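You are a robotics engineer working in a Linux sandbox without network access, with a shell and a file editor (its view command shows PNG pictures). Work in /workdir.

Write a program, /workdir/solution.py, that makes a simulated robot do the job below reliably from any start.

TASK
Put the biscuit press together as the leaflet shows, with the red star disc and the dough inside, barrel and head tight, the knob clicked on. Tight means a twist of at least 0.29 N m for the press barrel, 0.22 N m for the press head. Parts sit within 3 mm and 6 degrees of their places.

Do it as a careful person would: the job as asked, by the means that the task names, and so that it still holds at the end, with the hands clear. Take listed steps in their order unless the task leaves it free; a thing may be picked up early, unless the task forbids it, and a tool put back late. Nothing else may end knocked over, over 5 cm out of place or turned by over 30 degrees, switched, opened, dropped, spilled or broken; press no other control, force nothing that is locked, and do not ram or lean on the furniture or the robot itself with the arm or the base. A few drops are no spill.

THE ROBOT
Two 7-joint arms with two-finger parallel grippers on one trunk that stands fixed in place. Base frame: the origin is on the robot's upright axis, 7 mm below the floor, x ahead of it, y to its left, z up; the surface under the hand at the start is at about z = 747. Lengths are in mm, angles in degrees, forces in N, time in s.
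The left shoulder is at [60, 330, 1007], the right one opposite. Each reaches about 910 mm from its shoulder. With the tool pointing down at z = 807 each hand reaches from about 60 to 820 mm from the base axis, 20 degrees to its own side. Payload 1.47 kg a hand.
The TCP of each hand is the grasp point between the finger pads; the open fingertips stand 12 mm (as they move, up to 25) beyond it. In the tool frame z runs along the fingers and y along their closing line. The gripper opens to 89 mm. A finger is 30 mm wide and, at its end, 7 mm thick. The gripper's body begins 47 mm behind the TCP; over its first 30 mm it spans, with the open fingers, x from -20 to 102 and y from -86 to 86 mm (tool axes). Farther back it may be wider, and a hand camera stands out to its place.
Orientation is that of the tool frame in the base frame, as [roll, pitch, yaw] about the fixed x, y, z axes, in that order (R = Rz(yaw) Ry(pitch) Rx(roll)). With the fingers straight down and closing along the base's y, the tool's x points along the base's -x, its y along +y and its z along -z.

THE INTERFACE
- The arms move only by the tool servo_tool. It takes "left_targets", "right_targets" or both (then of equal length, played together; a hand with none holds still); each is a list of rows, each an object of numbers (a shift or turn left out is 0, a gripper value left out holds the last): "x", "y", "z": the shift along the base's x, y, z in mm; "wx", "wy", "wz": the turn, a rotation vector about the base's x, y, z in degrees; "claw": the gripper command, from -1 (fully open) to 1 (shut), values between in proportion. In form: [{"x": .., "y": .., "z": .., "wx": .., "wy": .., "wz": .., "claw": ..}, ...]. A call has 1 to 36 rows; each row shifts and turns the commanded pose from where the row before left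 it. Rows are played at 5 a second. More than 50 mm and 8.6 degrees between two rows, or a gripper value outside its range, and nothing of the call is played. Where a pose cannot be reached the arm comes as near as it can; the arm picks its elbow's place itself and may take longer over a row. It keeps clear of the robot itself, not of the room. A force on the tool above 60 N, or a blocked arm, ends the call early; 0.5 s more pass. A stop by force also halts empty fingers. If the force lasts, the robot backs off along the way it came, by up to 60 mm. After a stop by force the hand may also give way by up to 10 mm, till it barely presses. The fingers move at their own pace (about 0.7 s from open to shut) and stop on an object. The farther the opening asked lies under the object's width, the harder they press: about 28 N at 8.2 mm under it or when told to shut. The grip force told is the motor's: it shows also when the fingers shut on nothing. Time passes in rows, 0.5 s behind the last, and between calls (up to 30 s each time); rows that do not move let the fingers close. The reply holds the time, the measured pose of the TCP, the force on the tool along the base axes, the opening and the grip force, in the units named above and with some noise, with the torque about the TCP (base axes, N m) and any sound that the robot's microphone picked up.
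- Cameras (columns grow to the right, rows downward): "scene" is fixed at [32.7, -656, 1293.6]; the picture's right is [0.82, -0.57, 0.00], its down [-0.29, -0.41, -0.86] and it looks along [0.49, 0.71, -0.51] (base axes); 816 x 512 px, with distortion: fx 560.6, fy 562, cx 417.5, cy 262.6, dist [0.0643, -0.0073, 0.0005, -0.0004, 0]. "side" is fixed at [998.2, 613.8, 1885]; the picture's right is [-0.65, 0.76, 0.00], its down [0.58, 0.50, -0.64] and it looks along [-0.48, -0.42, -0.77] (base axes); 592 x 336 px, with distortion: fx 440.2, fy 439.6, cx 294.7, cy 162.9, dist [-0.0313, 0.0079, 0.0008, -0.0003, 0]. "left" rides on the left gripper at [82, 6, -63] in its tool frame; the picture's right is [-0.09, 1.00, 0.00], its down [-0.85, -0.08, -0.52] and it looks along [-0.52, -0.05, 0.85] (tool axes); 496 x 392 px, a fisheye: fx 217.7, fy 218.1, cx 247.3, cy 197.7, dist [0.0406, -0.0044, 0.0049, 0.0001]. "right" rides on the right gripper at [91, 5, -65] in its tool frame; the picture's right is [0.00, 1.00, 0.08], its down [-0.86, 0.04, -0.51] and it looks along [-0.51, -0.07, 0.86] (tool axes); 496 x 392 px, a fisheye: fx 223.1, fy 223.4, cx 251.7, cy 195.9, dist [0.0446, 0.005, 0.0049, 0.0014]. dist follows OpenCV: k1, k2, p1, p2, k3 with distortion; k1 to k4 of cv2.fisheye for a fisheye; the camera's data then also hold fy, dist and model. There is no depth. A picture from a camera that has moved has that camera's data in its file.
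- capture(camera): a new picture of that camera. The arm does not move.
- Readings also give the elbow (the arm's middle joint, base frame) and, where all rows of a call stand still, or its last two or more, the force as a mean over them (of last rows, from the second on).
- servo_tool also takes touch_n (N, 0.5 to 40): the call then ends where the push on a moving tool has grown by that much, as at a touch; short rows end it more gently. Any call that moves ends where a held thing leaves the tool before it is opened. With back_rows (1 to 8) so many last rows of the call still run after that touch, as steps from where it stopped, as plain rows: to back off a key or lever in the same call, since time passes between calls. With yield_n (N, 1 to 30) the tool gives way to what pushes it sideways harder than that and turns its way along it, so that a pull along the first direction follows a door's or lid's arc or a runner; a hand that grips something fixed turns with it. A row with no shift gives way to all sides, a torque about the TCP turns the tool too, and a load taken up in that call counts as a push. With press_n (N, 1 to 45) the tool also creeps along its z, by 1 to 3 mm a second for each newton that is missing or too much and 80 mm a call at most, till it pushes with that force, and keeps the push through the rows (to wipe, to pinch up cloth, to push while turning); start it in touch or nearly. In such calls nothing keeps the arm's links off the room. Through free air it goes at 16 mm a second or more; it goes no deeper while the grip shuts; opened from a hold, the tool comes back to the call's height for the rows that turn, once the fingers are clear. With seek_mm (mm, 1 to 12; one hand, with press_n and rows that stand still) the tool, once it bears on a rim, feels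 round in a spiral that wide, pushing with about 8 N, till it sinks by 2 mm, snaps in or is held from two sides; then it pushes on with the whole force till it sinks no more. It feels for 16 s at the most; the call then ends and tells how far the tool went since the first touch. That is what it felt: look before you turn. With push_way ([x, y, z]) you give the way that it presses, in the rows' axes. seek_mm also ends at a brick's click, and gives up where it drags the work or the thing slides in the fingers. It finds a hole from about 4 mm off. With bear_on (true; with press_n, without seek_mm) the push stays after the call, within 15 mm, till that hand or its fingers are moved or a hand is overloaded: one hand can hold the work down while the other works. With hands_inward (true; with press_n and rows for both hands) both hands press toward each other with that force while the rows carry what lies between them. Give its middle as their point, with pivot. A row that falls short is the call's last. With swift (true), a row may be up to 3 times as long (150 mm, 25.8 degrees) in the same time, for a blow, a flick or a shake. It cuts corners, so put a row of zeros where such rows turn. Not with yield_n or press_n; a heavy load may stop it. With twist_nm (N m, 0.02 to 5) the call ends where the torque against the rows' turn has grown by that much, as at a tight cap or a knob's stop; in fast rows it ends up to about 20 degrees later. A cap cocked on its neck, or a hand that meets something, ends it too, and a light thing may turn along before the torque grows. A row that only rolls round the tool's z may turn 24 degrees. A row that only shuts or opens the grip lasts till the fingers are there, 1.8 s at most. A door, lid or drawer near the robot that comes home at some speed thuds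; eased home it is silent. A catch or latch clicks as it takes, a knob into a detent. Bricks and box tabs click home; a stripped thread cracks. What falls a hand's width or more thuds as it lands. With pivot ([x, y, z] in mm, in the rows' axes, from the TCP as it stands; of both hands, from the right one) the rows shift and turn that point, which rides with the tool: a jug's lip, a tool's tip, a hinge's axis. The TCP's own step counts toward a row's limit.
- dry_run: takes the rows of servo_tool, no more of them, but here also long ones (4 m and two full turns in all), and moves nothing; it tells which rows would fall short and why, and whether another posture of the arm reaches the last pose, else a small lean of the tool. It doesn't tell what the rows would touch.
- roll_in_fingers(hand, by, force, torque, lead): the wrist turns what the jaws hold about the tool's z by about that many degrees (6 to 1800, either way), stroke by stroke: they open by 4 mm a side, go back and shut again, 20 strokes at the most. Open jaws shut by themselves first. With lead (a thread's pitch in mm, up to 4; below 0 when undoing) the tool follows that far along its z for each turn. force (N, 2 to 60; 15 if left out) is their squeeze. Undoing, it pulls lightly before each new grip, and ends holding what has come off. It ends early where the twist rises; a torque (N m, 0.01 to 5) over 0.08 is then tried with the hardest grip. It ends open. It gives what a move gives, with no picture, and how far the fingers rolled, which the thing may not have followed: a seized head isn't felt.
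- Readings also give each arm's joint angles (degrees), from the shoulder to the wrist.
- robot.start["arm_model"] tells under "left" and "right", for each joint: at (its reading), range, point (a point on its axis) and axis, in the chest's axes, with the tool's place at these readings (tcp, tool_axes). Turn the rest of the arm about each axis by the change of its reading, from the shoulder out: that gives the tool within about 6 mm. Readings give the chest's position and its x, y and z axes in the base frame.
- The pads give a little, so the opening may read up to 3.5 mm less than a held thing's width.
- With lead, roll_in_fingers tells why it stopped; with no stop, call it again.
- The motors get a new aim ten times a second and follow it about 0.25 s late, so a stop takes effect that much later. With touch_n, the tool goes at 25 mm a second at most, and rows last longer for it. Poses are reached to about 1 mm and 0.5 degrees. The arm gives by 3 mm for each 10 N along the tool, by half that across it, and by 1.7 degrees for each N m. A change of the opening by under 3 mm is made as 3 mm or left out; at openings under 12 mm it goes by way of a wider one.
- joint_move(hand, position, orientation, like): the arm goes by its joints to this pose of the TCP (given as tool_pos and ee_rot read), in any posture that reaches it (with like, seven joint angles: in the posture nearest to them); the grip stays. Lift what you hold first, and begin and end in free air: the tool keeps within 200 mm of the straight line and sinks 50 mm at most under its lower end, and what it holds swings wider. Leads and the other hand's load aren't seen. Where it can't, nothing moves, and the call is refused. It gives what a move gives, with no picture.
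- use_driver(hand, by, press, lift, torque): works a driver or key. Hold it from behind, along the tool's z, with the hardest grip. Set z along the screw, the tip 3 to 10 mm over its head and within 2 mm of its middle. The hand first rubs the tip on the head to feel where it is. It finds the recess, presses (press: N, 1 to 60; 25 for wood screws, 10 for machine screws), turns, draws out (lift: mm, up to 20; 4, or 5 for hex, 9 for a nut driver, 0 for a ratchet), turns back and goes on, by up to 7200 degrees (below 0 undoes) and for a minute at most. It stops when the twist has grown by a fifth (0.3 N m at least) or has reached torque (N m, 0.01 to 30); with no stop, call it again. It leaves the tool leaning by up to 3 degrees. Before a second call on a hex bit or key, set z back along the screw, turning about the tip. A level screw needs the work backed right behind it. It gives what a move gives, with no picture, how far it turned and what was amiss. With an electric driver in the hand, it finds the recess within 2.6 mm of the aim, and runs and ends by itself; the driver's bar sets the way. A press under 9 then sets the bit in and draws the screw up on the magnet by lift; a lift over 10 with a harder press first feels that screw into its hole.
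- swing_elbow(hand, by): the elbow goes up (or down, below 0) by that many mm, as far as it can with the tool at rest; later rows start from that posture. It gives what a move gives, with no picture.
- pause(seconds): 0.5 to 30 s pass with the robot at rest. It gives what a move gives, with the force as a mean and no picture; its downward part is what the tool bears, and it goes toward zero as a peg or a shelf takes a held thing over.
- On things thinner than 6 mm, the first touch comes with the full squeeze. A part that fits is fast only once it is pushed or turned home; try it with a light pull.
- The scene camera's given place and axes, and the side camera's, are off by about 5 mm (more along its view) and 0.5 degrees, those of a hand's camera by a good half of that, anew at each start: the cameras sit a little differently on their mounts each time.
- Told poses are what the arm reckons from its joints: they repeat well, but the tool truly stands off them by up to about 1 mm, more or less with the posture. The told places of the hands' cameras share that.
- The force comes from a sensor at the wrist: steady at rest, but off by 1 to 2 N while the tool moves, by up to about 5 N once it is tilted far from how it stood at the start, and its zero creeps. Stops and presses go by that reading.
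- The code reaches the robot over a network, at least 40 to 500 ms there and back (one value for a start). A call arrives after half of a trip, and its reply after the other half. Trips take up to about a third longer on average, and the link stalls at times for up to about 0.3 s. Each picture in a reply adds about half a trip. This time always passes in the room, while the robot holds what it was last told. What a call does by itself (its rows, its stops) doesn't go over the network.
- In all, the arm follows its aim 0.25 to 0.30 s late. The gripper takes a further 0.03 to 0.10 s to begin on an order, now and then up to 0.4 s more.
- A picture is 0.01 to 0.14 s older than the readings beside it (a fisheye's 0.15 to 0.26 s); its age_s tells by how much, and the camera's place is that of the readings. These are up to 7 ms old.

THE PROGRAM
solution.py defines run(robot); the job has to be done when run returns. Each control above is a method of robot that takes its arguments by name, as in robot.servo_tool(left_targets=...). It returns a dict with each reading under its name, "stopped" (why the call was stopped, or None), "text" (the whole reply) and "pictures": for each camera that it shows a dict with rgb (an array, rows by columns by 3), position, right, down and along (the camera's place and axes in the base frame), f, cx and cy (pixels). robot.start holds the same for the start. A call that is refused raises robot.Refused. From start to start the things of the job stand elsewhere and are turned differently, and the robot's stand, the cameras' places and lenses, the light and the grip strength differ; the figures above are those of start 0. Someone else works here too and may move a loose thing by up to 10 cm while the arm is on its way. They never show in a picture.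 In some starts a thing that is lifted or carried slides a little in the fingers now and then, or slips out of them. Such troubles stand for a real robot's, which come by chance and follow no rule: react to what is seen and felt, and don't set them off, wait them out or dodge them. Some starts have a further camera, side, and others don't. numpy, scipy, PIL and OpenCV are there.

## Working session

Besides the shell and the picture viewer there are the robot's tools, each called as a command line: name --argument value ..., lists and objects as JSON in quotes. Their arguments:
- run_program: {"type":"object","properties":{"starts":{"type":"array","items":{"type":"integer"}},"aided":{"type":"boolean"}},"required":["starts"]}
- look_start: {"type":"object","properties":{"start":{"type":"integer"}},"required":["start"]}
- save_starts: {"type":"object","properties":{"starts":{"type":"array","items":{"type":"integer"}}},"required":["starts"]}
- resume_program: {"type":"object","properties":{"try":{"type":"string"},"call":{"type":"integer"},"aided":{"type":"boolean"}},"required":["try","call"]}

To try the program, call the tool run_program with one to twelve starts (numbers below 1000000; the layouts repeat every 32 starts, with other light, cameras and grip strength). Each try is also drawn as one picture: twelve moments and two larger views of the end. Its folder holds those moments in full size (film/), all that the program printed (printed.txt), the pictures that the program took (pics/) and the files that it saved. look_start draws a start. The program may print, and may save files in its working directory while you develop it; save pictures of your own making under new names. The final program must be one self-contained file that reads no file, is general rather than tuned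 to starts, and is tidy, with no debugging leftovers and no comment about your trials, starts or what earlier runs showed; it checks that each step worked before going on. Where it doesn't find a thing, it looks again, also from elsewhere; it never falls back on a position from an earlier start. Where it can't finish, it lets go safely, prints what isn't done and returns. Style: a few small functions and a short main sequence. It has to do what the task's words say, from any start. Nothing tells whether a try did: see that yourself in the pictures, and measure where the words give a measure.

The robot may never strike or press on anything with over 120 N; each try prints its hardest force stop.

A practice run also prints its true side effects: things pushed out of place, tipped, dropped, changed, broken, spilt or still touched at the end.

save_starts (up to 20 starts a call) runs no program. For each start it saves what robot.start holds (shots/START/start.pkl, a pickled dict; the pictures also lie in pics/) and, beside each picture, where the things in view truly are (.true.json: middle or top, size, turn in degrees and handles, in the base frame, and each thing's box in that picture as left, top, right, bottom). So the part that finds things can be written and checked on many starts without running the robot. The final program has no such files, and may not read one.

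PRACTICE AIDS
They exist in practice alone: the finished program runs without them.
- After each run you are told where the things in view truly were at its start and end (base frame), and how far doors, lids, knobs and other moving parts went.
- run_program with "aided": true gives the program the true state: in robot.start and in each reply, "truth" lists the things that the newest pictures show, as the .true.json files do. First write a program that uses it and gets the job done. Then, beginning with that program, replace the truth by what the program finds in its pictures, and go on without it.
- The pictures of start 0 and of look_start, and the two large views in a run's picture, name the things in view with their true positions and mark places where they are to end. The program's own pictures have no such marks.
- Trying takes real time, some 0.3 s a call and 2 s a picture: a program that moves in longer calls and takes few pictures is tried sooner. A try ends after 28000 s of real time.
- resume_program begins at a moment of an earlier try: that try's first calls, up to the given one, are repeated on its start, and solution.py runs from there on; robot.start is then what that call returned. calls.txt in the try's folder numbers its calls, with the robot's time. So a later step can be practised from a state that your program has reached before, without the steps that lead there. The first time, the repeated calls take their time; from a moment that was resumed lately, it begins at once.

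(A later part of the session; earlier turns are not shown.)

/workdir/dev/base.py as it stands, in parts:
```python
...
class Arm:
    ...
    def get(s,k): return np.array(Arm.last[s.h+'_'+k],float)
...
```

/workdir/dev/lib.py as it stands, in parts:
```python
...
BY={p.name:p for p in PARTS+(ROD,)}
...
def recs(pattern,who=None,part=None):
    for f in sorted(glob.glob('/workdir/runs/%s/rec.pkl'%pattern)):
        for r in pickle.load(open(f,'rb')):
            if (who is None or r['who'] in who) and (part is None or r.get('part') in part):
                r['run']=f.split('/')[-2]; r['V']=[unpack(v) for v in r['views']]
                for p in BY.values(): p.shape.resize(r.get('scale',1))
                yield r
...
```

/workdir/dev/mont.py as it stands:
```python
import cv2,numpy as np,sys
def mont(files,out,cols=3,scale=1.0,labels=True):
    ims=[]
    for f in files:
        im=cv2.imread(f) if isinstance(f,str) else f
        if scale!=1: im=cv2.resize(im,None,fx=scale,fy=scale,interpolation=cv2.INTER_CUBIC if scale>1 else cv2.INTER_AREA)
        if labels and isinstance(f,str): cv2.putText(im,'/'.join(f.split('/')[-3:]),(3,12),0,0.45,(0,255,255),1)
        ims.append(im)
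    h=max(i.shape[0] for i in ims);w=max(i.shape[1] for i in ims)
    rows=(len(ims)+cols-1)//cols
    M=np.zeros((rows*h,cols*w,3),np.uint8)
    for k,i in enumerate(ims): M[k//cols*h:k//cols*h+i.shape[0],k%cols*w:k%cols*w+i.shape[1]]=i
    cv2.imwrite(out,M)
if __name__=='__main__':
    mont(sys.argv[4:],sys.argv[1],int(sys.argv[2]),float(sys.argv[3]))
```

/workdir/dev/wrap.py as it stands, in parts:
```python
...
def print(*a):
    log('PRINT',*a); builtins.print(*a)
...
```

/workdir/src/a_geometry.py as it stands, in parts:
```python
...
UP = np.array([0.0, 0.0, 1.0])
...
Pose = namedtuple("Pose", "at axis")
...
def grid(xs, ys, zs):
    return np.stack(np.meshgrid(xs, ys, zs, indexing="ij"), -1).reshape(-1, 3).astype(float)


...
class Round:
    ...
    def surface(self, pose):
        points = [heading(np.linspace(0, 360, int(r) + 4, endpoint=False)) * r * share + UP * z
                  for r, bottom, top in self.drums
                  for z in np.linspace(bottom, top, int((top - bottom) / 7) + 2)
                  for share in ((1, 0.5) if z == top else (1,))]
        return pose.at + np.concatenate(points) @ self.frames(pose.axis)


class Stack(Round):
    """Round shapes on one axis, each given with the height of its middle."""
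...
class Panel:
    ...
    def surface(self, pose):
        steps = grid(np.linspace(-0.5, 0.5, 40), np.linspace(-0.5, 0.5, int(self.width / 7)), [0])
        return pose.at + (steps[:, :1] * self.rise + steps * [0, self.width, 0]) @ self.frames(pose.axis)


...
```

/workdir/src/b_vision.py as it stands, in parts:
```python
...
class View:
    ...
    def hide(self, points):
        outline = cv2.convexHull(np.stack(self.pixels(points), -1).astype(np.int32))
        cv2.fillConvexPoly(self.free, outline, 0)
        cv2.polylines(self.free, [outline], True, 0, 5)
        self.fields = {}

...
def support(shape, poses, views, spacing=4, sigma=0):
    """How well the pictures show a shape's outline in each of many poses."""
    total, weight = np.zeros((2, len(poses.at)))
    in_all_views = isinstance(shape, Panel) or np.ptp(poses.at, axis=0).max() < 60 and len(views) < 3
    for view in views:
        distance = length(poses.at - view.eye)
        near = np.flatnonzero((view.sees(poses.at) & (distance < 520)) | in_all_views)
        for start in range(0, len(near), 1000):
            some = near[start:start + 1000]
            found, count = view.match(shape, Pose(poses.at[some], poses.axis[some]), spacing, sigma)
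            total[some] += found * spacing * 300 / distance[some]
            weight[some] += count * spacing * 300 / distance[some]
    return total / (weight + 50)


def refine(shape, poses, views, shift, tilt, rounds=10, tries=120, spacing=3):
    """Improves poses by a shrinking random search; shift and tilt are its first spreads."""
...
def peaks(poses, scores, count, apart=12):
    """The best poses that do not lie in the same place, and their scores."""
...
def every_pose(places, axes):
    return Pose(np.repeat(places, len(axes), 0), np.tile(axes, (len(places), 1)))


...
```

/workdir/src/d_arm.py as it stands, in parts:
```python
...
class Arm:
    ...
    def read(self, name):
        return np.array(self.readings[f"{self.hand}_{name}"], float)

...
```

```bash
cd /workdir && cat src/e_steps.py
```

```text
# ----------------------------------------------------------------- looking

def look_around(scene, arm, tool):
    """Two pictures from either side of a pose, each from as low as the room allows."""
    views, obstacles = [], scene.obstacles()
    for side in (-55, 55):
        goal = shifted(tool, x=-30, y=side)
        while scene.gaps(goal, [89], obstacles).min() < 15 and goal.at[2] < scene.table + 330:
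            goal = Tool(goal.at + [-5, -5 * np.sign(goal.at[1]), 15], goal.axes)
        arm.travel(goal)
        views.append(arm.look())
        if arm.part:
            views[-1].hide(arm.part.shape.surface(in_room(arm.tool, arm.held)))
    return scene.adjust(views)


def look_down(scene, arm, point, azimuth=None, back=0):
    """Two pictures of a point from above; back draws the camera over it."""
    arm.jaws(89)
    tool = Tool(point + UP * 110, hand_axes(arm.side * 75 if azimuth is None else azimuth))
    return look_around(scene, arm, shifted(tool, x=-back))


def find_again(scene, arm, part, views):
    """Searches for a part that is not where it was: in these pictures, then from elsewhere."""
    if scene.search(part, views) < SEEN + 0.1:
        arm.park()
        scene.search(part, views + scene.adjust(arm.survey()))


def find_seated(scene, arm, part, views):
    """The exact pose of a part of the press; a press that has been moved is searched for."""
    pose = confirm(part, scene.seat(part), views)
    if pose is None:
        find_again(scene, arm, PRESS, views)
        scene.press[:2] = scene.loose.pop(PRESS).at[:2]
        raise Setback(f"the {part.name} was not where it had been")
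    scene.press[:2] = pose.at[:2]
    return pose


def lies_flat(scene, arm):
    """Presses lightly in the foot ring, and tells whether the fingertips got down to the disc's place."""
    level = scene.top(DISC) + UP * fingertip(0)
    arm.travel(Tool(level + UP * 30, arm.tool.axes))
    arm.jaws(0)
    arm.feel(level - UP * 4, 4)
    reached = arm.tool.at[2] - level[2]
    arm.move(level + UP * 70)
    return reached < 4


def is_seated(scene, arm, part):
    """Checks that a part sits in its place: by its outline or, if it lies inside, by its colour."""
    seat, inside = scene.seat(part), part in (DISC, SEAL, DOUGH)
    if part in (DISC, SEAL) and not lies_flat(scene, arm):
        return False
    views = look_down(scene, arm, scene.top(part), back=60 * inside)
    pose = seat if inside else confirm(part, seat, views)
    if pose is None or inside and off_colour(part, every_pose([seat.at], [UP]), views)[0] > 0.15:
        return False
    scene.loose[part] = pose
    if length(pose.at - seat.at) > 9 or angle(pose.axis, UP) > 10:
        return False
    del scene.loose[part]
    scene.built.append(part)
    if part in (FOOT, BARREL):
        scene.press[:2] = pose.at[:2]
    return True


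# ----------------------------------------------------------- moving parts

def grasps(scene, arm, part):
    pose, width = scene.loose[part], part.width * scene.scale
    for axis, (rank, (lean, under, beyond)), roll, room in product(
            (pose.axis, -pose.axis)[:part.ends], enumerate(part.grips), range(0, 360, 15), (16, 7)):
        axes = part.shape.frames(axis, UP + [1e-3, 0, 0]).T @ hand_axes(roll, lean)
        tool = shifted(Tool(pose.at + axis * (part.shape.height / 2 - under), axes), z=beyond - fingertip(width))
        cost = 2 * rank + (room < 10) + 20 * abs(axes[2, 1]) - 0.3 * axes[:, 0] @ heading(arm.side * 45)
        if axes[2, 2] < -0.55:
            yield Option(cost, tool, (width + room, width))


def plan_grasp(scene, arm, part):
    grasp = scene.choose(arm, grasps(scene, arm, part), part, margin=-2)
    if grasp is None:
        find_again(scene, arm, part, look_down(scene, arm, scene.loose[part].at))
        raise Setback("there was no room to take it")
    return grasp


def pick(scene, arm, part):
    arm.jaws(89)
    views = look_around(scene, arm, shifted(plan_grasp(scene, arm, part).tool, z=-100))
    pose = confirm(part, scene.loose[part], views)
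    if pose:
        scene.loose[part] = pose
        _, tool, (opening, width) = plan_grasp(scene, arm, part)
        arm.travel(shifted(tool, z=-100))
        arm.jaws(opening)
        arm.move(shifted(tool, z=-45).at)
        views = scene.adjust([arm.look()])
        pose = confirm(part, pose, views, 1)
    if pose is None or length(pose.at - scene.loose[part].at) > 5:
        find_again(scene, arm, part, look_down(scene, arm, scene.loose[part].at))
        raise Setback("it was not where it had been")
    blocked = arm.feel(tool.at, 4) and length(arm.tool.at - tool.at) > 4
    arm.held, arm.taken_at = in_hand(arm.tool, scene.loose[part]), arm.tool
    if blocked or not arm.grip(width, soft=part in (DOUGH, SEAL)):
        arm.jaws(opening)
        arm.move(shifted(tool, z=-60).at)
        scene.fixtures.append(np.array([shifted(tool, 0, y * opening, fingertip(width) - 1).at for y in (-0.5, 0.5)]))
        raise Setback("the fingers did not get round it")
    arm.part = part
    arm.move(shifted(tool, z=-15).at + UP * 60, step=15)


def check_hold(scene, arm):
    """Looks at the held part, and notes if it has slid."""
    expected = in_room(arm.tool, arm.held)
    pose = confirm(arm.part, expected, scene.adjust([arm.look()]))
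    if pose is None and arm.read("opening") < arm.part.width - 8:
        arm.part = None
        raise Setback("it was no longer in the fingers")
    if pose and (length(pose.at - expected.at) > 3 or angle(pose.axis, expected.axis) > 4):
        arm.held = in_hand(arm.tool, pose)
    arm.held.at[1] = 0


def insert(scene, arm, target):
    """Lowers the held part into or over a part of the press, feeling round where it catches."""
    part, half = arm.part, UP * arm.part.shape.height / 2
    mouth, opening = scene.top(target), arm.read("opening") + 13
    option = scene.choose(arm, (Option(abs(azimuth - arm.side * 75) / 90, upright(arm.held, mouth + half, azimuth), [opening])
                                for azimuth in arm.side * np.arange(-105, 255, 15)), part, *scene.built)
    if option is None:
        raise Unfinished("there is no room for the hand over the press")
    azimuth = np.degrees(np.arctan2(option.tool.axes[1, 0], option.tool.axes[0, 0]))
    pose = find_seated(scene, arm, target, look_around(scene, arm, upright(arm.held, mouth + half + UP * 70, azimuth)))
    mouth = pose.at + pose.axis * target.shape.height / 2
    arm.travel(upright(arm.held, mouth + half + UP * 25, azimuth))
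    check_hold(scene, arm)
    for offset in PROBES:
        over = upright(arm.held, mouth + half + offset, azimuth)
        arm.travel(Tool(over.at + UP * 6, over.axes))
        arm.feel(over.at + UP * (scene.seat(part).at - half - mouth - 4))
        if over.at[2] - arm.tool.at[2] > part.entry:
            scene.loose[part] = scene.seat(part)
            return arm.release()
    raise Setback("it did not go in")


def set_down(scene, arm, target=None):
    """Stands the held part on the table, where the press is to be built."""
    goal = upright(arm.held, scene.seat(arm.part).at, arm.side * 75)
    arm.travel(shifted(goal, z=-20))
    arm.feel(goal.at - UP * 8)
    scene.loose[arm.part] = scene.seat(arm.part)
    arm.release()


def persist(name, attempt, tries=6):
    """Repeats an attempt till it tells of success."""
    for _ in range(tries):
        try:
            if attempt():
                return
        except Setback as setback:
            print(f"{name}: {setback}; trying again")
    raise Unfinished(f"{name} failed {tries} times")


def fit(scene, arms, part, target=None):
    """Fetches a part and puts it in its place."""
    arm = arms[part.hand or ("left" if scene.loose[part].at[1] > 0 else "right")]

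    def attempt():
        if not arm.part:
            pick(scene, arm, part)
        (insert if target else set_down)(scene, arm, target)
        return is_seated(scene, arm, part)

    persist(f"fitting the {part.name}", attempt)


# ---------------------------------------------------------------- screwing

def holds(arm, site):
    """Ways for the left hand to steady the foot ring, with its camera just over the table."""
    for rank, azimuth in enumerate((110, 120, 100, 170, 185)):
        axes = hand_axes(azimuth, 45)
        height = max(35.5, 17 - axes[2] @ arm.lens)
        yield Option(rank / 2, Tool(site + heading(azimuth) * (50 - height) + UP * height, axes), [72])


def choose_site(scene, arms):
    """Leaves the foot ring where it is if both hands can work there, else moves it."""
    foot, middle = scene.loose[FOOT].at, (scene.boards[0].at + scene.boards[1].at) / 2

    def stretch(site):
        return max(length((site - arm.shoulder)[:2]) for arm in arms.values())

    def is_workable(site):
        room = min(length((points - site)[:, :2]).min() for points in scene.obstacles(FOOT))
        return room > 62 and scene.choose(arms["left"], holds(arms["left"], site), FOOT, BARREL, margin=5)

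    here = np.r_[foot[:2], scene.table]
    if stretch(here) < 590 and is_workable(here):
        scene.press = here
        if is_seated(scene, arms["left"], FOOT):
            return
    sites = scene.area(middle[0] - 60, middle[0] + 120, middle[1] - 160, middle[1] + 160, step=20)
    scene.press = next(filter(is_workable, sorted(sites[sites[:, 0] > 420], key=stretch)), None)
    if scene.press is None:
        raise Unfinished("there is no free place to build the press")
    fit(scene, arms, FOOT)
    arms["right"].park()


def steady(scene, arm):
    """Takes hold of the foot ring from the side."""
    hold = scene.choose(arm, holds(arm, scene.press), *scene.built)
    if hold is None:
        raise Unfinished("there is no room to steady the foot ring")
    arm.jaws(72)
    offset = hold.tool.at - scene.press
    find_seated(scene, arm, FOOT, look_around(scene, arm, shifted(hold.tool, z=-130)))
    tool = Tool(scene.press + offset, hold.tool.axes)
    arm.move(shifted(tool, z=-130).at)
    arm.move(shifted(tool, z=-60).at)
    if arm.feel(tool.at, 5) or not arm.grip(FOOT.width * scene.scale):
        arm.jaws(72)
        arm.move(shifted(tool, z=-130).at)
        raise Setback("the fingers did not get round the foot ring")
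    return np.degrees(np.arctan2(tool.axes[1, 0], tool.axes[0, 0])) % 360


def run_down(arm, width):
    """Turns a part till the twist rises, in strokes short enough to miss the other hand."""
    for _ in range(32):
        if not arm.grip(width):
            return False
        snug = arm.play([{"wz": -9, "z": -0.075}] * 6, twist_nm=0.14)
        arm.play([claw(width + 11)] + [{"wz": 18}] * 3 * (not snug))
        if snug:
            return True
    return False


def tighten(arm, width, torque):
    """Turns a snug part on in small steps, and tells the twist that it took."""
    arm.play([STILL] * 3)
    zero, twist = arm.read("moment")[2], 0
    arm.grip(width)
    for _ in range(30):
        arm.play([{"wz": -2}, STILL, STILL])
        twist = arm.read("moment")[2] - zero
        if twist > torque:
            break
    return twist


def screw(scene, arms, part, torque):
    """Screws a part tight with the right hand while the left one steadies the press."""
    left, right = arms["left"], arms["right"]
    width = part.width * scene.scale

    def attempt():
        right.park()
        away = steady(scene, left) - 180
        try:
            pose = find_seated(scene, right, part, look_down(scene, right, scene.top(part), away + 27))
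            grip = Tool(pose.at + UP * (part.shape.height / 2 - 14 + fingertip(width)), hand_axes(away + 27))
            right.travel(shifted(grip, z=-30))
            right.jaws(width + 11)
            right.feel(grip.at, 5)
            twist = 0
            if run_down(right, width):
                right.face(grip.axes)
                twist = tighten(right, width, 1.5 * torque)
            right.release()
        finally:
            right.park()
            left.release(130)
            left.park()
        print(f"the {part.name} took a twist of {twist:.2f} N m")
        return twist > 1.15 * torque

    persist(f"tightening the {part.name}", attempt, 3)


# ---------------------------------------------------------------- the knob

def take_top(scene, arm, part, depth):
    """Grips the top of a part of the press from above."""
    pose = find_seated(scene, arm, part, look_down(scene, arm, scene.top(part), 0))
    width = part.width * scene.scale
    grip = Tool(pose.at + UP * (part.shape.height / 2 - depth + fingertip(width)), hand_axes(0))
    arm.travel(shifted(grip, z=-30))
    arm.jaws(width + 14)
    if arm.feel(grip.at, 4) or not arm.grip(width):
        arm.release()
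        raise Setback(f"the fingers did not get round the {part.name}")
    return pose


def hold_rod(scene, arms):
    """Lifts the plunger off the dough and hands its rod to the left hand, which will back it."""
    left, right = arms["left"], arms["right"]
    rod = take_top(scene, right, ROD, 14)
    right.move(right.tool.at + UP * 38, step=10)
    hold = scene.choose(left, (Option(rank, Tool(rod.at + UP * 4 + heading(azimuth) * 10, hand_axes(azimuth, 80)), [30])
                               for rank, azimuth in enumerate((100, 115, 85, 170))), *scene.built)
    if hold is None:
        raise Unfinished("there is no room to hold the rod")
    left.travel(shifted(hold.tool, z=-110))
    left.jaws(30)
    left.move(shifted(hold.tool, z=-35).at)
    if left.feel(hold.tool.at, 5) or not left.grip(ROD.width * scene.scale):
        raise Unfinished("the left hand did not get hold of the rod")
    right.release()
    scene.raised = 38
    return True


def click(scene, arm):
    """Pushes on the knob in short, ever firmer strokes till it is heard to snap on."""
    top = scene.top(KNOB) + UP * fingertip(0)
    arm.travel(Tool(top + UP * 20, arm.tool.axes))
    arm.jaws(0)
    for run_up, depth in ((50, 12), (50, 18), (50, 24), (50, 30), (150, 10), (150, 15), (150, 20), (150, 25)):
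        arm.feel(arm.tool.at - UP * 40)
        arm.play([{"z": (run_up - depth) / 4}] * 4 + [STILL, {"z": -run_up}, STILL], swift=run_up > 50)
        snapped = "snap" in str(arm.readings.get("heard"))
        arm.move(top + UP * 40)
        arm.move(top + UP * 10)
        if snapped:
            return


def lower_plunger(scene, arms):
    """Tries the knob with a light pull, then lets the plunger down on the dough by it."""
    left, right = arms["left"], arms["right"]
    take_top(scene, right, KNOB, 14)
    start = right.tool.at
    if not right.feel(start + UP * 8, 3):
        raise Unfinished("the knob did not click on")
    left.release(110)
    left.park()
    right.feel(start - UP * (scene.raised + 10), 2)
    right.release()
    scene.raised = 0
    return True


def fit_knob(scene, arms):
    persist("holding the rod", lambda: hold_rod(scene, arms), 3)
    fit(scene, arms, KNOB, ROD)
    click(scene, arms["right"])
    persist("lowering the plunger", lambda: lower_plunger(scene, arms), 3)


# ------------------------------------------------------------------- the job

def survey(arms):
    views = []
    arms["right"].park()
    for arm in arms.values():
        views += arm.survey()
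        arm.park()
    return Scene(views)


def run(robot):
    readings = dict(robot.start)
    arms = {hand: Arm(robot, hand, readings) for hand in SIDES}
    scene = survey(arms)
    choose_site(scene, arms)
    fit(scene, arms, DISC, FOOT)
    fit(scene, arms, SEAL, FOOT)
    fit(scene, arms, BARREL, FOOT)
    screw(scene, arms, BARREL, 0.29)
    fit(scene, arms, DOUGH, BARREL)
    arms["left"].park()
    fit(scene, arms, PLUNGER, BARREL)
    fit(scene, arms, HEAD, ROD)
    screw(scene, arms, HEAD, 0.22)
    fit(scene, arms, COLLAR, ROD)
    fit_knob(scene, arms)
    arms["right"].park()
```

```bash
cd /workdir && cat dev/wrap.py dev/mk.sh dev/ed.py dev/lib.py dev/show.py
```

```text
# ---- dev wrapper
import builtins,pickle,traceback,time,sys
np.set_printoptions(precision=1,suppress=True,linewidth=250)
class D: t=0; truth={}; n=0; rec=[]; scene=None; last={}; scores=[]
def log(*a):
    with open('log.txt','a') as f: builtins.print('%4d %3.0f'%(D.n,D.t),*a,file=f)
def print(*a):
    log('PRINT',*a); builtins.print(*a)
TN={'foot ring':'press foot ring','barrel':'press barrel','dough':'dough log','head':'press head','collar':'stop collar','knob':'plunger knob','rod':'plunger'}
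def true(part):
    t=D.truth.get(TN.get(part.name,part.name))
    if t: return np.array(t['centre'])+UP*(39.2*(D.scene.scale if D.scene else 1))*(part is ROD),t['tilt']
    return np.full(3,np.nan),-1
class Spy:
    def __init__(s,r): s._r=r; s.start=r.start; s.Refused=r.Refused
    def __getattr__(s,k):
        def f(**a):
            try: r=getattr(s._r,k)(**a)
            except s.Refused as e: D.n+=1; log('REFUSED',k,str(e)[:200],a if k=='joint_move' else ''); raise
            D.n+=1; D.t=r.get('time_s',D.t); D.truth.update({t['name']:t for t in r.get('truth') or []})
            if k!='capture':
                D.last=r
                ex={k:v for k,v in r.items() if not k.startswith(('left_','right_','chest','stopped')) and k not in('text','truth','pictures','time_s') and 'joints allow' not in k}
                h=a.get('hand') or ('left' if 'left_targets' in a else 'right')
                st=(r['stopped'] or '').replace('the force on the tool changed by as much as was asked','TOUCH').split('; the commanded')[0].replace('stopped in ','')
                D.st=st.split('TOUCH')[-1]
                if ex or (st and 'TOUCH' not in st): log('    ',k[:5],h,r[h+'_tool_pos'],'F',r[h+'_ft_force'],st[:160],str(ex or '')[:200])
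            return r
        return f
def spy(name,after,owner=None):
    orig=getattr(owner,name) if owner else globals()[name]
    def f(*a,**k):
        r=orig(*a,**k); after(r,*a,**k); return r
    setattr(owner,name,f) if owner else globals().__setitem__(name,f)
def pack(v): return dict(picture={k:(np.asarray(x,np.uint8) if k=='rgb' else x) for k,x in v.picture.items()},hand=v.hand,tool=tuple(v.tool),eye=v.eye,axes=v.axes,white=v.white,free=np.packbits(v.free>0))
def _confirm(r,part,guess,views,*a,**k):
    T,tilt=true(part); who=sys._getframe(2).f_code.co_name
    if who=='find_seated': who=sys._getframe(3).f_code.co_name
    p=r or guess; P=Pose(p.at[None],p.axis[None])
    log('  see' if r else '  UNSEEN',who,part.name,'s %.2f'%support(part.shape,P,views,2)[0],'oc %.2f'%off_colour(part,P,views)[0],'d',p.at-guess.at,'err',p.at-T,'tilt %.0f/%d'%(angle(p.axis,UP),tilt))
    D.rec.append(dict(n=D.n,who=who,part=part.name,guess=tuple(guess),views=[pack(v) for v in views],true=T,tilt=tilt,scale=D.scene.scale,table=D.scene.table,result=r and tuple(r)))
spy('confirm',_confirm)
def _oc(r,part,poses,views):
    if sys._getframe(2).f_code.co_name=='is_seated':
        log('  colour',part.name,'oc %.2f'%r[0],(tints(part,poses,views)[0]*100).round(),'err',poses.at[0]-true(part)[0],true(part)[1])
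        D.rec.append(dict(n=D.n,who='colour',part=part.name,guess=(poses.at[0],UP),views=[pack(v) for v in views],true=true(part)[0],tilt=true(part)[1],scale=D.scene.scale,table=D.scene.table,result=None))
        if LENIENT: r[0]=0
LENIENT=True
spy('off_colour',_oc)
def _scene(r,s,views):
    D.scene=s; log('scene table %.1f scale %.2f'%(s.table,s.scale),s.errors,'true table',(D.truth.get('disc stand') or {}).get('foot_top_z'))
    D.rec.append(dict(who='survey',views=[pack(v) for v in views],truth=dict(D.truth)))
    for p,q in s.loose.items(): log('   ',p.name,q.at,q.at-true(p)[0],'tilt %.0f/%d'%(angle(q.axis,UP),true(p)[1]))
spy('__init__',_scene,Scene)
def _search(r,s,part,views):
    if D.scene:
        log('  SEARCH',part.name,len(views),'%.2f'%r,s.loose[part].at,s.loose[part].at-true(part)[0],'tilt %.0f/%d'%(angle(s.loose[part].axis,UP),true(part)[1]))
        D.rec.append(dict(n=D.n,who='search',part=part.name,views=[pack(v) for v in views],true=true(part)[0],tilt=true(part)[1],scale=s.scale,table=s.table))
spy('search',_search,Scene)
def _choose(r,s,arm,options,*ig,**k):
    if r: log('  choose',sys._getframe(2).f_code.co_name,'cost %.1f'%r.cost,r.tool.at,'x',r.tool.axes[:,0],'z',r.tool.axes[:,2],np.array(r.openings),'gaps',np.sort(s.gaps(r.tool,r.openings,s.obstacles(*ig)))[:3])
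spy('choose',_choose,Scene)
spy('grip',lambda r,s,w,**k:(r and sys._getframe(2).f_code.co_name=='run_down') or log('  grip',r,'%.1f'%w,s.read('opening'),s.read('gripper_force')),Arm)
def _feel(r,s,at,*a,**k):
    log('  feel',r,D.st,'short',s.tool.at-at,*(('held err',in_room(s.tool,s.held).at-true(s.part)[0],true(s.part)[1]) if s.part else ()))
spy('feel',_feel,Arm)
def _play(r,s,rows,**k):
    who=sys._getframe(2).f_code.co_name
    y=lambda n:(D.truth.get(n) or {}).get('yaw',0)
    if who=='tighten' or (who=='run_down' and r): log('  turn',who,'M',(s.read('moment')*100),'F',s.read('ft_force'),'z %.1f'%s.tool.at[2],'yaws',y('press foot ring'),(y('press barrel')-y('press foot ring'))%360,(y('press head')-y('press barrel'))%360)
    if who=='click': log('  tap',rows[0],rows[-2],true(KNOB)[0]-true(ROD)[0],true(ROD),D.last['left_tool_pos'],s.read('ft_force'))
spy('play',_play,Arm)
_run=run
def run(robot):
    t=time.time()
    try: _run(Spy(robot))
    except Exception: log(' | '.join(l.strip() for l in traceback.format_exc().splitlines() if 'File' in l or not l.startswith(' '))[-400:]); builtins.print('CRASH',traceback.format_exc().splitlines()[-1])
    log('END real %.0f'%(time.time()-t)); pickle.dump(D.rec,open('rec.pkl','wb'))
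cd /workdir; cat src/*.py dev/wrap.py > solution.py; python3 -m pyflakes solution.py 2>/dev/null | head; python3 -c "import solution"; wc -l src/*.py | tail -1
import glob
def rep(a,b,files=None):
    hits=[f for f in (files or sorted(glob.glob('/workdir/src/*.py'))) if a in open(f).read()]
    assert len(hits)==1 and open(hits[0]).read().count(a)==1,(hits,a)
    s=open(hits[0]).read(); open(hits[0],'w').write(s.replace(a,b))
def redef(name,new):
    import re
    for f in sorted(glob.glob('/workdir/src/*.py')):
        s=open(f).read(); ind=len(new)-len(new.lstrip(' ')) if new else None
        m=re.search(r'^( %s)def %s\(.*\n(?:(?:\1 +.*)?\n)*'%('{%d}'%ind if new else '*',name),s,re.M)
        if m:
            old=m.group(0); tail=old[len(old.rstrip('\n')):]
            open(f,'w').write(s[:m.start()]+(new.rstrip('\n')+tail if new else '')+s[m.end():]); return
    assert 0,name
import pickle,glob,time,sys,warnings,os
exec(open('/workdir/src/a_geometry.py').read()+open('/workdir/src/b_vision.py').read())
np.set_printoptions(precision=1,suppress=True,linewidth=200)
TN={'foot ring':'press foot ring','barrel':'press barrel','dough':'dough log','head':'press head','collar':'stop collar','knob':'plunger knob'}
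def loadv(f):
    d=pickle.load(open(f,'rb')); tr=d['truth']
    V=[View(c,c['hand'],Tool(c['p'],c['R']),c['o']) for c in d['views']]
    if 'cal' not in d:
        d['cal']=calibrate(V,740); pickle.dump(d,open(f,'wb'))
    tz,err=d['cal']
    top=grid(np.arange(420,800,10),np.arange(-500,500,10),[tz])[None]
    white={h:np.ma.median(np.ma.concatenate([(lambda c:c-c[:,1:2])(v.colours(top)[0]) for v in V if v.hand==h]),0).data for h in err}
    for v in V: v.correct(err[v.hand],white[v.hand])
    return V,tz,tr
from mont import mont
BY={p.name:p for p in PARTS+(ROD,)}
def unpack(d):
    v=View.__new__(View); v.picture=d['picture']; v.hand=d['hand']; v.tool=Tool(*d['tool']); v.eye=d['eye']; v.axes=d['axes']; v.white=d['white']; v.rgb=v.picture['rgb'].astype(np.float32)
    v.free=np.unpackbits(d['free'])[:v.rgb.shape[0]*v.rgb.shape[1]].reshape(v.rgb.shape[:2]).astype(np.float32); v.fields={}
    return v
def recs(pattern,who=None,part=None):
    for f in sorted(glob.glob('/workdir/runs/%s/rec.pkl'%pattern)):
        for r in pickle.load(open(f,'rb')):
            if (who is None or r['who'] in who) and (part is None or r.get('part') in part):
                r['run']=f.split('/')[-2]; r['V']=[unpack(v) for v in r['views']]
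                for p in BY.values(): p.shape.resize(r.get('scale',1))
                yield r
def zoom(v,o,size,n=300,shape=None,pose=None):
    d=unit(np.array(o)-v.eye); ex=unit(np.cross(v.axes[1],d)); ey=np.cross(d,ex)
    a,b=np.meshgrid(*[(np.arange(n)-n/2+.5)*size/n]*2)
    im=cv2.remap(v.rgb,*v.pixels(o+a[...,None]*ex+b[...,None]*ey),cv2.INTER_CUBIC)
    im=np.clip(255*(np.clip(im,0,255)/255)**.75,0,255).astype(np.uint8)[:,:,::-1].copy()
    if shape:
        F=shape.frames(pose.axis,v.eye-pose.at); eye=F@(v.eye-pose.at); E=shape.edges(3,length(eye[:2])+1)
        at,al,f,s=E.transpose(1,0,2); seen=((eye-at)*f).sum(1)>=0; seen|=((eye-at)*s).sum(1)>=0
        P=pose.at+at[seen]@F-v.eye; P=P/(P@d)[:,None]*length(o-v.eye)
        for x,y in zip(P@ex,P@ey): cv2.circle(im,(int((x/size+.5)*n),int((y/size+.5)*n)),1,(0,255,0),-1)
    return im
from lib import *
ims=[]
for a in sys.argv[1:]:
    run,ns=a.split(':'); ns=[int(x) for x in ns.split(',')]
    for r in recs(run):
        if r.get('n') in ns and 'guess' in r:
            p=BY[r['part']]; pose=Pose(*(r['result'] or r['guess']))
            for v in r['V']:
                ims.append(zoom(v,pose.at,max(p.shape.height*1.4,p.shape.radius*3.5,50),300,p.shape,pose)); cv2.putText(ims[-1],'%s %d %s'%(r['run'][4:],r['n'],r['who']),(3,12),0,.45,(0,255,255),1)
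mont(ims,'/workdir/v/s.png',min(5,len(ims)))
```

```bash
cd /workdir && ls runs | tail -8; ls runs/029_start12; cut -c1-220 runs/029_start12/log.txt | head -150
```

```text
027_start12
027_start32
028_start12
029_start12
029_start32
029_start35
029_start48
030_start35
calls.txt
film
film.png
log.txt
pics
printed.txt
rec.pkl
solution.py
  57  88 scene table 737.3 scale 0.98 {'left': array([ 2.1,  0.5, -3.6,  0. , -0. ,  0. ]), 'right': array([ 2.1,  0.6, -2.1, -0.3, -0. , -0.4])} true table [737.0, 765.0]
  57  88     star disc [380.9 292.5 766.6] [-0.1 -1.5 -0.4] tilt 4/0
  57  88     knob [ 344.3 -410.9  748.2] [-0.7 -0.9 -1.8] tilt 7/0
  57  88     sealing ring [472.4 251.3 764.8] [ 0.4 -1.7 -0.2] tilt 3/0
  57  88     dough [584.5 433.4 761.6] [ 0.5 -1.6 -1.4] tilt 3/0
  57  88     foot ring [507.1 -23.3 749.7] [ 0.1 -0.3 -0.3] tilt 0/0
  57  88     head [ 469.4 -416.2  744.5] [ 1.4 -0.2 -0.5] tilt 4/0
  57  88     collar [ 334.3 -210.3  758.9] [ 0.3 -0.3 -0.1] tilt 3/0
  57  88     plunger [ 395.1 -221.8  802.7] [0.1 0.2 0.7] tilt 0/0
  57  88     barrel [592.  321.8 772.1] [ 0.  -0.2 -1.9] tilt 89/90
  57  88   choose is_workable cost 2.3 [502.1  -9.7 772.8] x [-0.2  0.7 -0.7] z [ 0.2 -0.7 -0.7] [72] gaps [ 8.6 30.  30. ]
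  65 129   see is_seated foot ring s 0.82 oc 0.00 d [ 0.4 -0.5 -0.8] err [ 0.5 -0.7 -0.3] tilt 0/0
  65 129   choose plan_grasp cost 0.9 [379.7 291.8 786.7] x [0.2 1.  0. ] z [ 0.1  0.  -1. ] [60.1 44.1] gaps [ 8.4 12.2 17. ]
  73 141   see pick star disc s 0.93 oc 0.00 d [ 0.4 -0.3  0.5] err [ 0.3 -1.8  0.2] tilt 0/0
  73 141   choose plan_grasp cost -0.2 [381.3 292.2 787.3] x [0. 1. 0.] z [ 0.  0. -1.] [60.1 44.1] gaps [11.3 17.9 20.2]
  79 149   see pick star disc s 0.84 oc 0.00 d [ 0.3 -0.2 -0.5] err [ 0.6 -2.  -0.3] tilt 0/0
  80 154   feel False  short [0.1 0.8 0.5]
  81 156   grip True 44.1 43.7 28.2
  82 158   choose insert cost 0.0 [507.7 -23.  785.7] x [0.3 1.  0. ] z [ 0.  0. -1.] [56.7] gaps [26.7 30.  30. ]
  90 168   see insert foot ring s 0.87 oc 0.00 d [-0.1  0.1 -0.6] err [ 0.4 -0.7 -0.1] tilt 0/0
  93 172   see check_hold star disc s 0.77 oc 0.00 d [ 0.7 -0.2 -0.5] err [-0.  -1.3  0.5] tilt 0/1
  95 176   feel True  short [ 0.6 -0.6 21.1] held err [-0.  -1.2  0.7] 1
 100 185   feel True  short [ 1.1 -0.6  4.1]
 108 195   colour star disc oc 0.00 [ 101.    2. -132.] err [-1.6  0.3  0.6] 0
 108 195   choose plan_grasp cost 0.8 [471.6 251.1 784.4] x [0.2 1.  0. ] z [ 0.  0. -1.] [60.1 44.1] gaps [ 7.  13.3 15.3]
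 116 208   see pick sealing ring s 1.05 oc 0.00 d [ 0.7 -0.3  1.5] err [ 1.1 -1.9  1.3] tilt 0/0
 116 208   choose plan_grasp cost -0.1 [473.1 251.1 785.9] x [0. 1. 0.] z [ 0.  0. -1.] [60.1 44.1] gaps [10.  17.6 19.9]
 122 216   see pick sealing ring s 0.92 oc 0.00 d [-0.1 -0.3 -0.1] err [ 0.9 -2.2  1.2] tilt 0/0
 123 220   feel False  short [ 0.2 -0.3  0.2]
 124 222   grip True 44.1 43.7 18.9
 125 224   choose insert cost 0.0 [507.6 -24.  785.3] x [ 0.3  1.  -0. ] z [-0. -0. -1.] [56.7] gaps [26.3 30.  30. ]
 133 234   see insert foot ring s 0.77 oc 0.81 d [ 1.6 -1.2 -0.2] err [ 1.  -0.9  0.2] tilt 0/0
 136 237   see check_hold sealing ring s 0.80 oc 0.00 d [ 0.7 -1.1 -2.1] err [-0.3 -2.4 -1.3] tilt 0/0
 138 241   feel True  short [ 0.5  0.3 18.4] held err [-0.5 -1.6  1.4] 0
 143 250   feel True  short [ 1.  -1.1  4.2]
 151 260   colour sealing ring oc 0.00 [-44. -33. -23.] err [-1.  -0.9 -0. ] 0
 151 260   choose plan_grasp cost 0.9 [561.  326.9 784.8] x [ 0.8 -0.1  0.6] z [ 0.6 -0.1 -0.8] [60.1 44.1] gaps [ 3.6 18.9 19.7]
 159 274   see pick barrel s 0.60 oc 0.00 d [-0.1 -0.2  1.2] err [-0.1 -0.4 -0.7] tilt 89/90
 159 274   choose plan_grasp cost 0.7 [560.7 326.7 785.7] x [ 0.8 -0.1  0.6] z [ 0.6 -0.1 -0.8] [60.1 44.1] gaps [ 4.2 19.6 20.6]
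 165 282   see pick barrel s 0.56 oc 0.00 d [-0.4 -0.  -0.1] err [-0.4 -0.5 -0.8] tilt 90/90
 166 286   feel False  short [-0.2 -0.   0.1]
 167 288   grip True 44.1 43.7 28.1
 168 290   choose insert cost 0.0 [512.1 -13.2 845.3] x [ 0.2  0.6 -0.8] z [-0.2 -0.7 -0.6] [56.7] gaps [30. 30. 30.]
 176 302   see insert foot ring s 0.79 oc 0.30 d [ 1.4 -1.   0.2] err [ 0.4 -0.9  0.6] tilt 0/0
 179 306   see check_hold barrel s 0.55 oc 0.14 d [ 0.9 -0.4  1.1] err [ 0.8 -1.9  0.6] tilt 0/1
 181 310   feel True  short [ 0.1 -0.2 11. ] held err [ 0.5 -1.1  0.7] 0
 192 324   see is_seated barrel s 0.77 oc 0.00 d [ 1.5 -0.2  8.1] err [ 0.9 -1.1  1.8] tilt 0/0
 193 326   choose steady cost 0.2 [506.9 -12.4 772.8] x [-0.2  0.7 -0.7] z [ 0.2 -0.7 -0.7] [72] gaps [ 8.6 30.  30. ]
 202 338   see steady foot ring s 0.55 oc 0.00 d [-0.2  0.1 -2. ] err [ 0.6 -0.9 -1.5] tilt 4/0
 205 346   feel False  short [-0.7 -0.3  0.5]
 206 348   grip True 53.9 53.8 28.0
 214 360   see attempt barrel s 0.66 oc 0.13 d [-0.7  1.3  6.6] err [-0.   0.4  0.3] tilt 0/0
 217 367   feel False  short [ 0.3 -0.1  0.4]
 267 458      servo right [510.7, -24.6, 861.9] F [0.8, 0.3, 0.1] row 2 (right hand): the torque grew by the amount asked 
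 267 458   turn run_down M [-2. -8. -9.] F [0.8 0.3 0.1] z 861.9 yaws 30.0 249.0 144.0
 270 461   turn tighten M [-6. -3.  1.] F [-0.2  0.5  0. ] z 861.9 yaws 30.0 249.0 144.0
 271 463   grip True 44.1 44.1 27.5
 272 464   turn tighten M [-5.  2. 22.] F [-0.3  0.3 -0.1] z 862.0 yaws 29.0 248.0 146.0
 273 466   turn tighten M [ -7. -13.  26.] F [-0.6  0.3  0.1] z 862.0 yaws 29.0 246.0 148.0
 274 467   turn tighten M [-11.  -8.  35.] F [-0.5  0.5  0.4] z 862.0 yaws 29.0 245.0 149.0
 275 469   turn tighten M [-5. 16. 39.] F [-0.1  0.5  0.3] z 862.0 yaws 29.0 244.0 150.0
 276 470   turn tighten M [-16. -20.  46.] F [-0.2  0.6 -0.4] z 862.1 yaws 29.0 243.0 151.0
 286 489 PRINT the barrel took a twist of 0.45 N m
 287 490   choose plan_grasp cost -0.2 [584.3 431.5 794.1] x [0.1 1.  0.1] z [ 0.   0.1 -1. ] [50.3 34.3] gaps [15.5 30.  30. ]
 295 501   see pick dough s 0.68 oc 0.00 d [ 0.3 -0.6  0.7] err [ 0.8 -2.1 -0.8] tilt 0/0
 295 501   choose plan_grasp cost -0.3 [584.8 432.9 794.8] x [0.7 0.7 0. ] z [ 0.  0. -1.] [50.3 34.3] gaps [17.9 30.  30. ]
 302 511   see pick dough s 0.60 oc 0.00 d [0.3 1.3 1.9] err [ 1.1 -0.8  1.2] tilt 2/0
 303 515   feel False  short [ 0.3 -0.5 -0.2]
 304 517   grip True 34.3 31.6 2.0
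 305 519   choose insert cost 0.0 [511.4 -24.8 912.7] x [0.3 1.  0. ] z [ 0.  0. -1.] [44.6] gaps [30. 30. 30.]
 313 530   see insert barrel s 0.84 oc 0.00 d [ 1.1 -0.9  2.8] err [ 1.1 -0.6  3.5] tilt 0/0
 316 533   see check_hold dough s 0.75 oc 0.05 d [ 0.6 -6.8 -4.6] err [-0.6 -7.1 -4.7] tilt 5/0
 319 538   feel True  short [  0.1  -0.2 102.7] held err [ -2.9 -10.5  -4.4] 12
 321 544   feel True  short [ 0.  -0.1 70.8] held err [ -3.4 -10.4  -4.3] 9
 331 557   colour dough oc 0.16 [ 2.  4. 13.] err [-5.9 -9.6 -0. ] 0
 335 565   choose plan_grasp cost -0.3 [ 395.6 -222.   858.9] x [ 1.  -0.3 -0. ] z [-0.  0. -1.] [24.4  8.4] gaps [30. 30. 30.]
 343 576   see pick plunger s 0.90 oc 0.00 d [-0.5 -0.5  0.2] err [-0.4 -0.3  0.9] tilt 0/0
 343 576   choose plan_grasp cost -0.3 [ 394.6 -222.3  859.1] x [ 0.7 -0.7  0. ] z [ 0.  0. -1.] [24.4  8.4] gaps [30. 30. 30.]
 350 586   see pick plunger s 0.75 oc 0.00 d [-0.5  0.7 -1.6] err [-0.8  0.3 -0.7] tilt 0/0
 351 591   feel False  short [0.4 0.  0.2]
 352 592   grip True 8.4 8.6 28.0
 353 594   choose insert cost 0.0 [512.5 -25.7 961. ] x [ 0.3 -1.  -0. ] z [-0.  0. -1.] [21.6] gaps [30. 30. 30.]
 361 606   see insert barrel s 0.45 oc 0.42 d [ 4.3 12.8 -1.9] err [-0.6  2.3 -1.2] tilt 4/0
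 364 609   see check_hold plunger s 0.79 oc 0.00 d [-0.1 -0.4  1.1] err [ 0.  -0.3  2.3] tilt 0/0
 366 616   feel True  short [0.4 0.6 4.2] held err [0.4 0.2 0.4] 0
 375 628   UNSEEN is_seated plunger s 0.11 oc 0.00 d [0. 0. 0.] err [-2.6  2.3  0.2] tilt 0/0
 375 628   choose plan_grasp cost -0.3 [516.4 -12.7 909.4] x [ 0.7 -0.7  0. ] z [ 0.  0. -1.] [24.4  8.4] gaps [29.9 30.  30. ]
 383 639   UNSEEN pick plunger s 0.09 oc 0.00 d [0. 0. 0.] err [-2.6  2.3  0.2] tilt 0/0
 391 650   SEARCH plunger 2 0.74 [ 655.8 -131.9  768.6] [ 136.8 -116.9  -84.4] tilt 97/0
 391 650 PRINT fitting the plunger: it was not where it had been; trying again
 391 650   choose plan_grasp cost 12.2 [ 649.4 -119.8  787.3] x [-0.1 -0.8  0.6] z [ 0.3 -0.6 -0.8] [15.4  8.4] gaps [ 0.1 18.1 25.3]
 395 660      servo right [647.7, -17.2, 1011.9] F [-1.2, 0.5, 0.4]  {'right hand out of reach, approached as far as the arm can': 'row 2 (row 2: the arm is stretched; short by 10.0 mm and 0.0 degrees)'}
 400 665   UNSEEN pick plunger s -0.02 oc 0.02 d [0. 0. 0.] err [ 136.8 -116.9  -84.4] tilt 97/0
 403 670      servo right [670.4, -65.4, 1031.6] F [-0.4, 0.5, -0.1]  {'right hand out of reach, approached as far as the arm can': 'row 3 (row 3: the arm is stretched; short by 6.0 mm and 0.0 degrees)'}
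 408 675   SEARCH plunger 2 0.52 [ 685.1 -269.2  766.5] [ 166.1 -254.2  -86.5] tilt 97/0
 408 675 PRINT fitting the plunger: it was not where it had been; trying again
 416 688   SEARCH plunger 2 0.59 [ 691.4 -303.7  764.4] [ 172.4 -288.7  -88.6] tilt 96/0
 416 688 PRINT fitting the plunger: there was no room to take it; trying again
 422 698   SEARCH plunger 2 0.56 [ 696.1 -304.8  747. ] [ 177.1 -289.8 -106. ] tilt 88/0
 422 698 PRINT fitting the plunger: there was no room to take it; trying again
 428 709   SEARCH plunger 2 0.55 [ 550.7 -340.2  758.2] [  31.7 -325.2  -94.8] tilt 92/0
 428 709 PRINT fitting the plunger: there was no room to take it; trying again
 428 709 Traceback (most recent call last): | File "solution.py", line 1190, in run | File "solution.py", line 1108, in run | File "solution.py", line 906, in fit | File "solution.py", line 893, in persist | <run_path>.U
 428 709 END real 1093
```

View /workdir/start0/pics/000_scene.png

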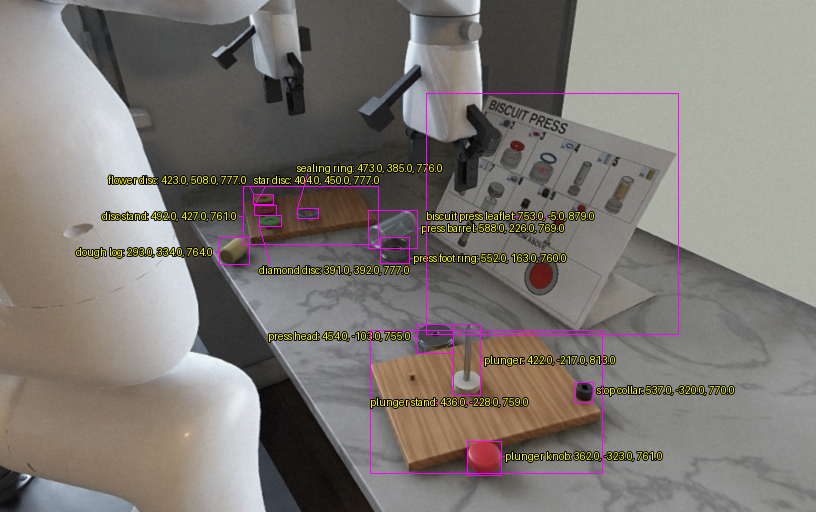

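```bash
cd /workdir/dev && cat > t8.py <<'E'
from lib import *
exec(open('/workdir/src/b_vision.py').read().replace('isinstance(shape, Panel)','isinstance(shape, (Panel, Stack))'))
def stack(names,scale,lift={}):
    return Stack([(BY[n].shape,BY[n].seat*scale+BY[n].shape.height/2+lift.get(n,0)) for n in names])
def locate(shape,press,views,zs):
    steps=np.arange(-111,112,3.)
    poses=every_pose(press+grid(steps,steps,[0]),[UP])
    t=time.time()
    sc=support(shape,poses,views,6,2)
    poses,_=peaks(poses,sc,4)
    poses,sc=refine(shape,poses,views,[2,2,zs],0,7,60)
    return poses,sc,time.time()-t
last=None
for r in recs('029_*',['insert','check_hold']):
    if r['who']=='insert': last=r; continue
    p=BY[r['part']]; v=r['V'][0]; v.hide(p.shape.surface(Pose(*r['guess'])))
    sh=stack(['foot ring']+['barrel']*(last['part']=='barrel'),r['scale'])
    T=np.r_[last['true'][:2],r['table']]
    for zs in (0,):
        poses,sc,t=locate(sh,T+[2,-1,0],[v],zs); o=np.argsort(-sc)
        print(r['run'],r['n'],r['part'],zs,poses.at[o[0]]-T,(sc[o]*100).round(),'%.1f'%t, 'two-view',last['result'] and (last['result'][0]-last['true']))
E
OMP_NUM_THREADS=1 python3 t8.py
```

```text
029_start12 93 star disc 0 [ 0.5 -0.2  0. ] [67. 67. 34. 17.] 0.1 two-view [ 0.4 -0.7 -0.1]
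029_start12 136 sealing ring 0 [ 1.2 -0.4  0. ] [66. 44. 20. 17.] 0.1 two-view [ 1.  -0.9  0.2]
029_start12 179 barrel 0 [ 0.7 -1.2  0. ] [74. 48. 30. 26.] 0.1 two-view [ 0.4 -0.9  0.6]
029_start12 316 dough 0 [ 1.3 -0.4  0. ] [56. 36. 36. 27.] 0.1 two-view [ 1.1 -0.6  3.5]
029_start12 364 plunger 0 [-9.8 31.2  0. ] [32. 28. 26. 18.] 0.1 two-view [-0.6  2.3 -1.2]
029_start32 117 star disc 0 [ 0.8 -0.7  0. ] [51. 44. 36. 32.] 0.1 two-view [ 0.5 -0.2  0.5]
029_start32 160 sealing ring 0 [0.5 0.2 0. ] [54. 35. 34. 27.] 0.1 two-view [0.5 0.  0.4]
029_start35 141 star disc 0 [0.1 0.9 0. ] [54. 45. 41. 26.] 0.1 two-view [-0.1  0.4 -0.2]
029_start35 184 sealing ring 0 [ -5.1 -19.6   0. ] [62. 50. 41. 41.] 0.1 two-view [ 0.3 -0.3 -0.4]
029_start35 227 barrel 0 [1.1 0.8 0. ] [78. 34. 29. 28.] 0.1 two-view [1.3 0.3 4.8]
029_start35 284 barrel 0 [ 0.3 -4.3  0. ] [50. 29. 23. 22.] 0.1 two-view [0.1 0.4 0.2]
029_start35 406 dough 0 [-0.   0.5  0. ] [61. 41. 39. 34.] 0.1 two-view [-0.5  0.4  1.5]
```

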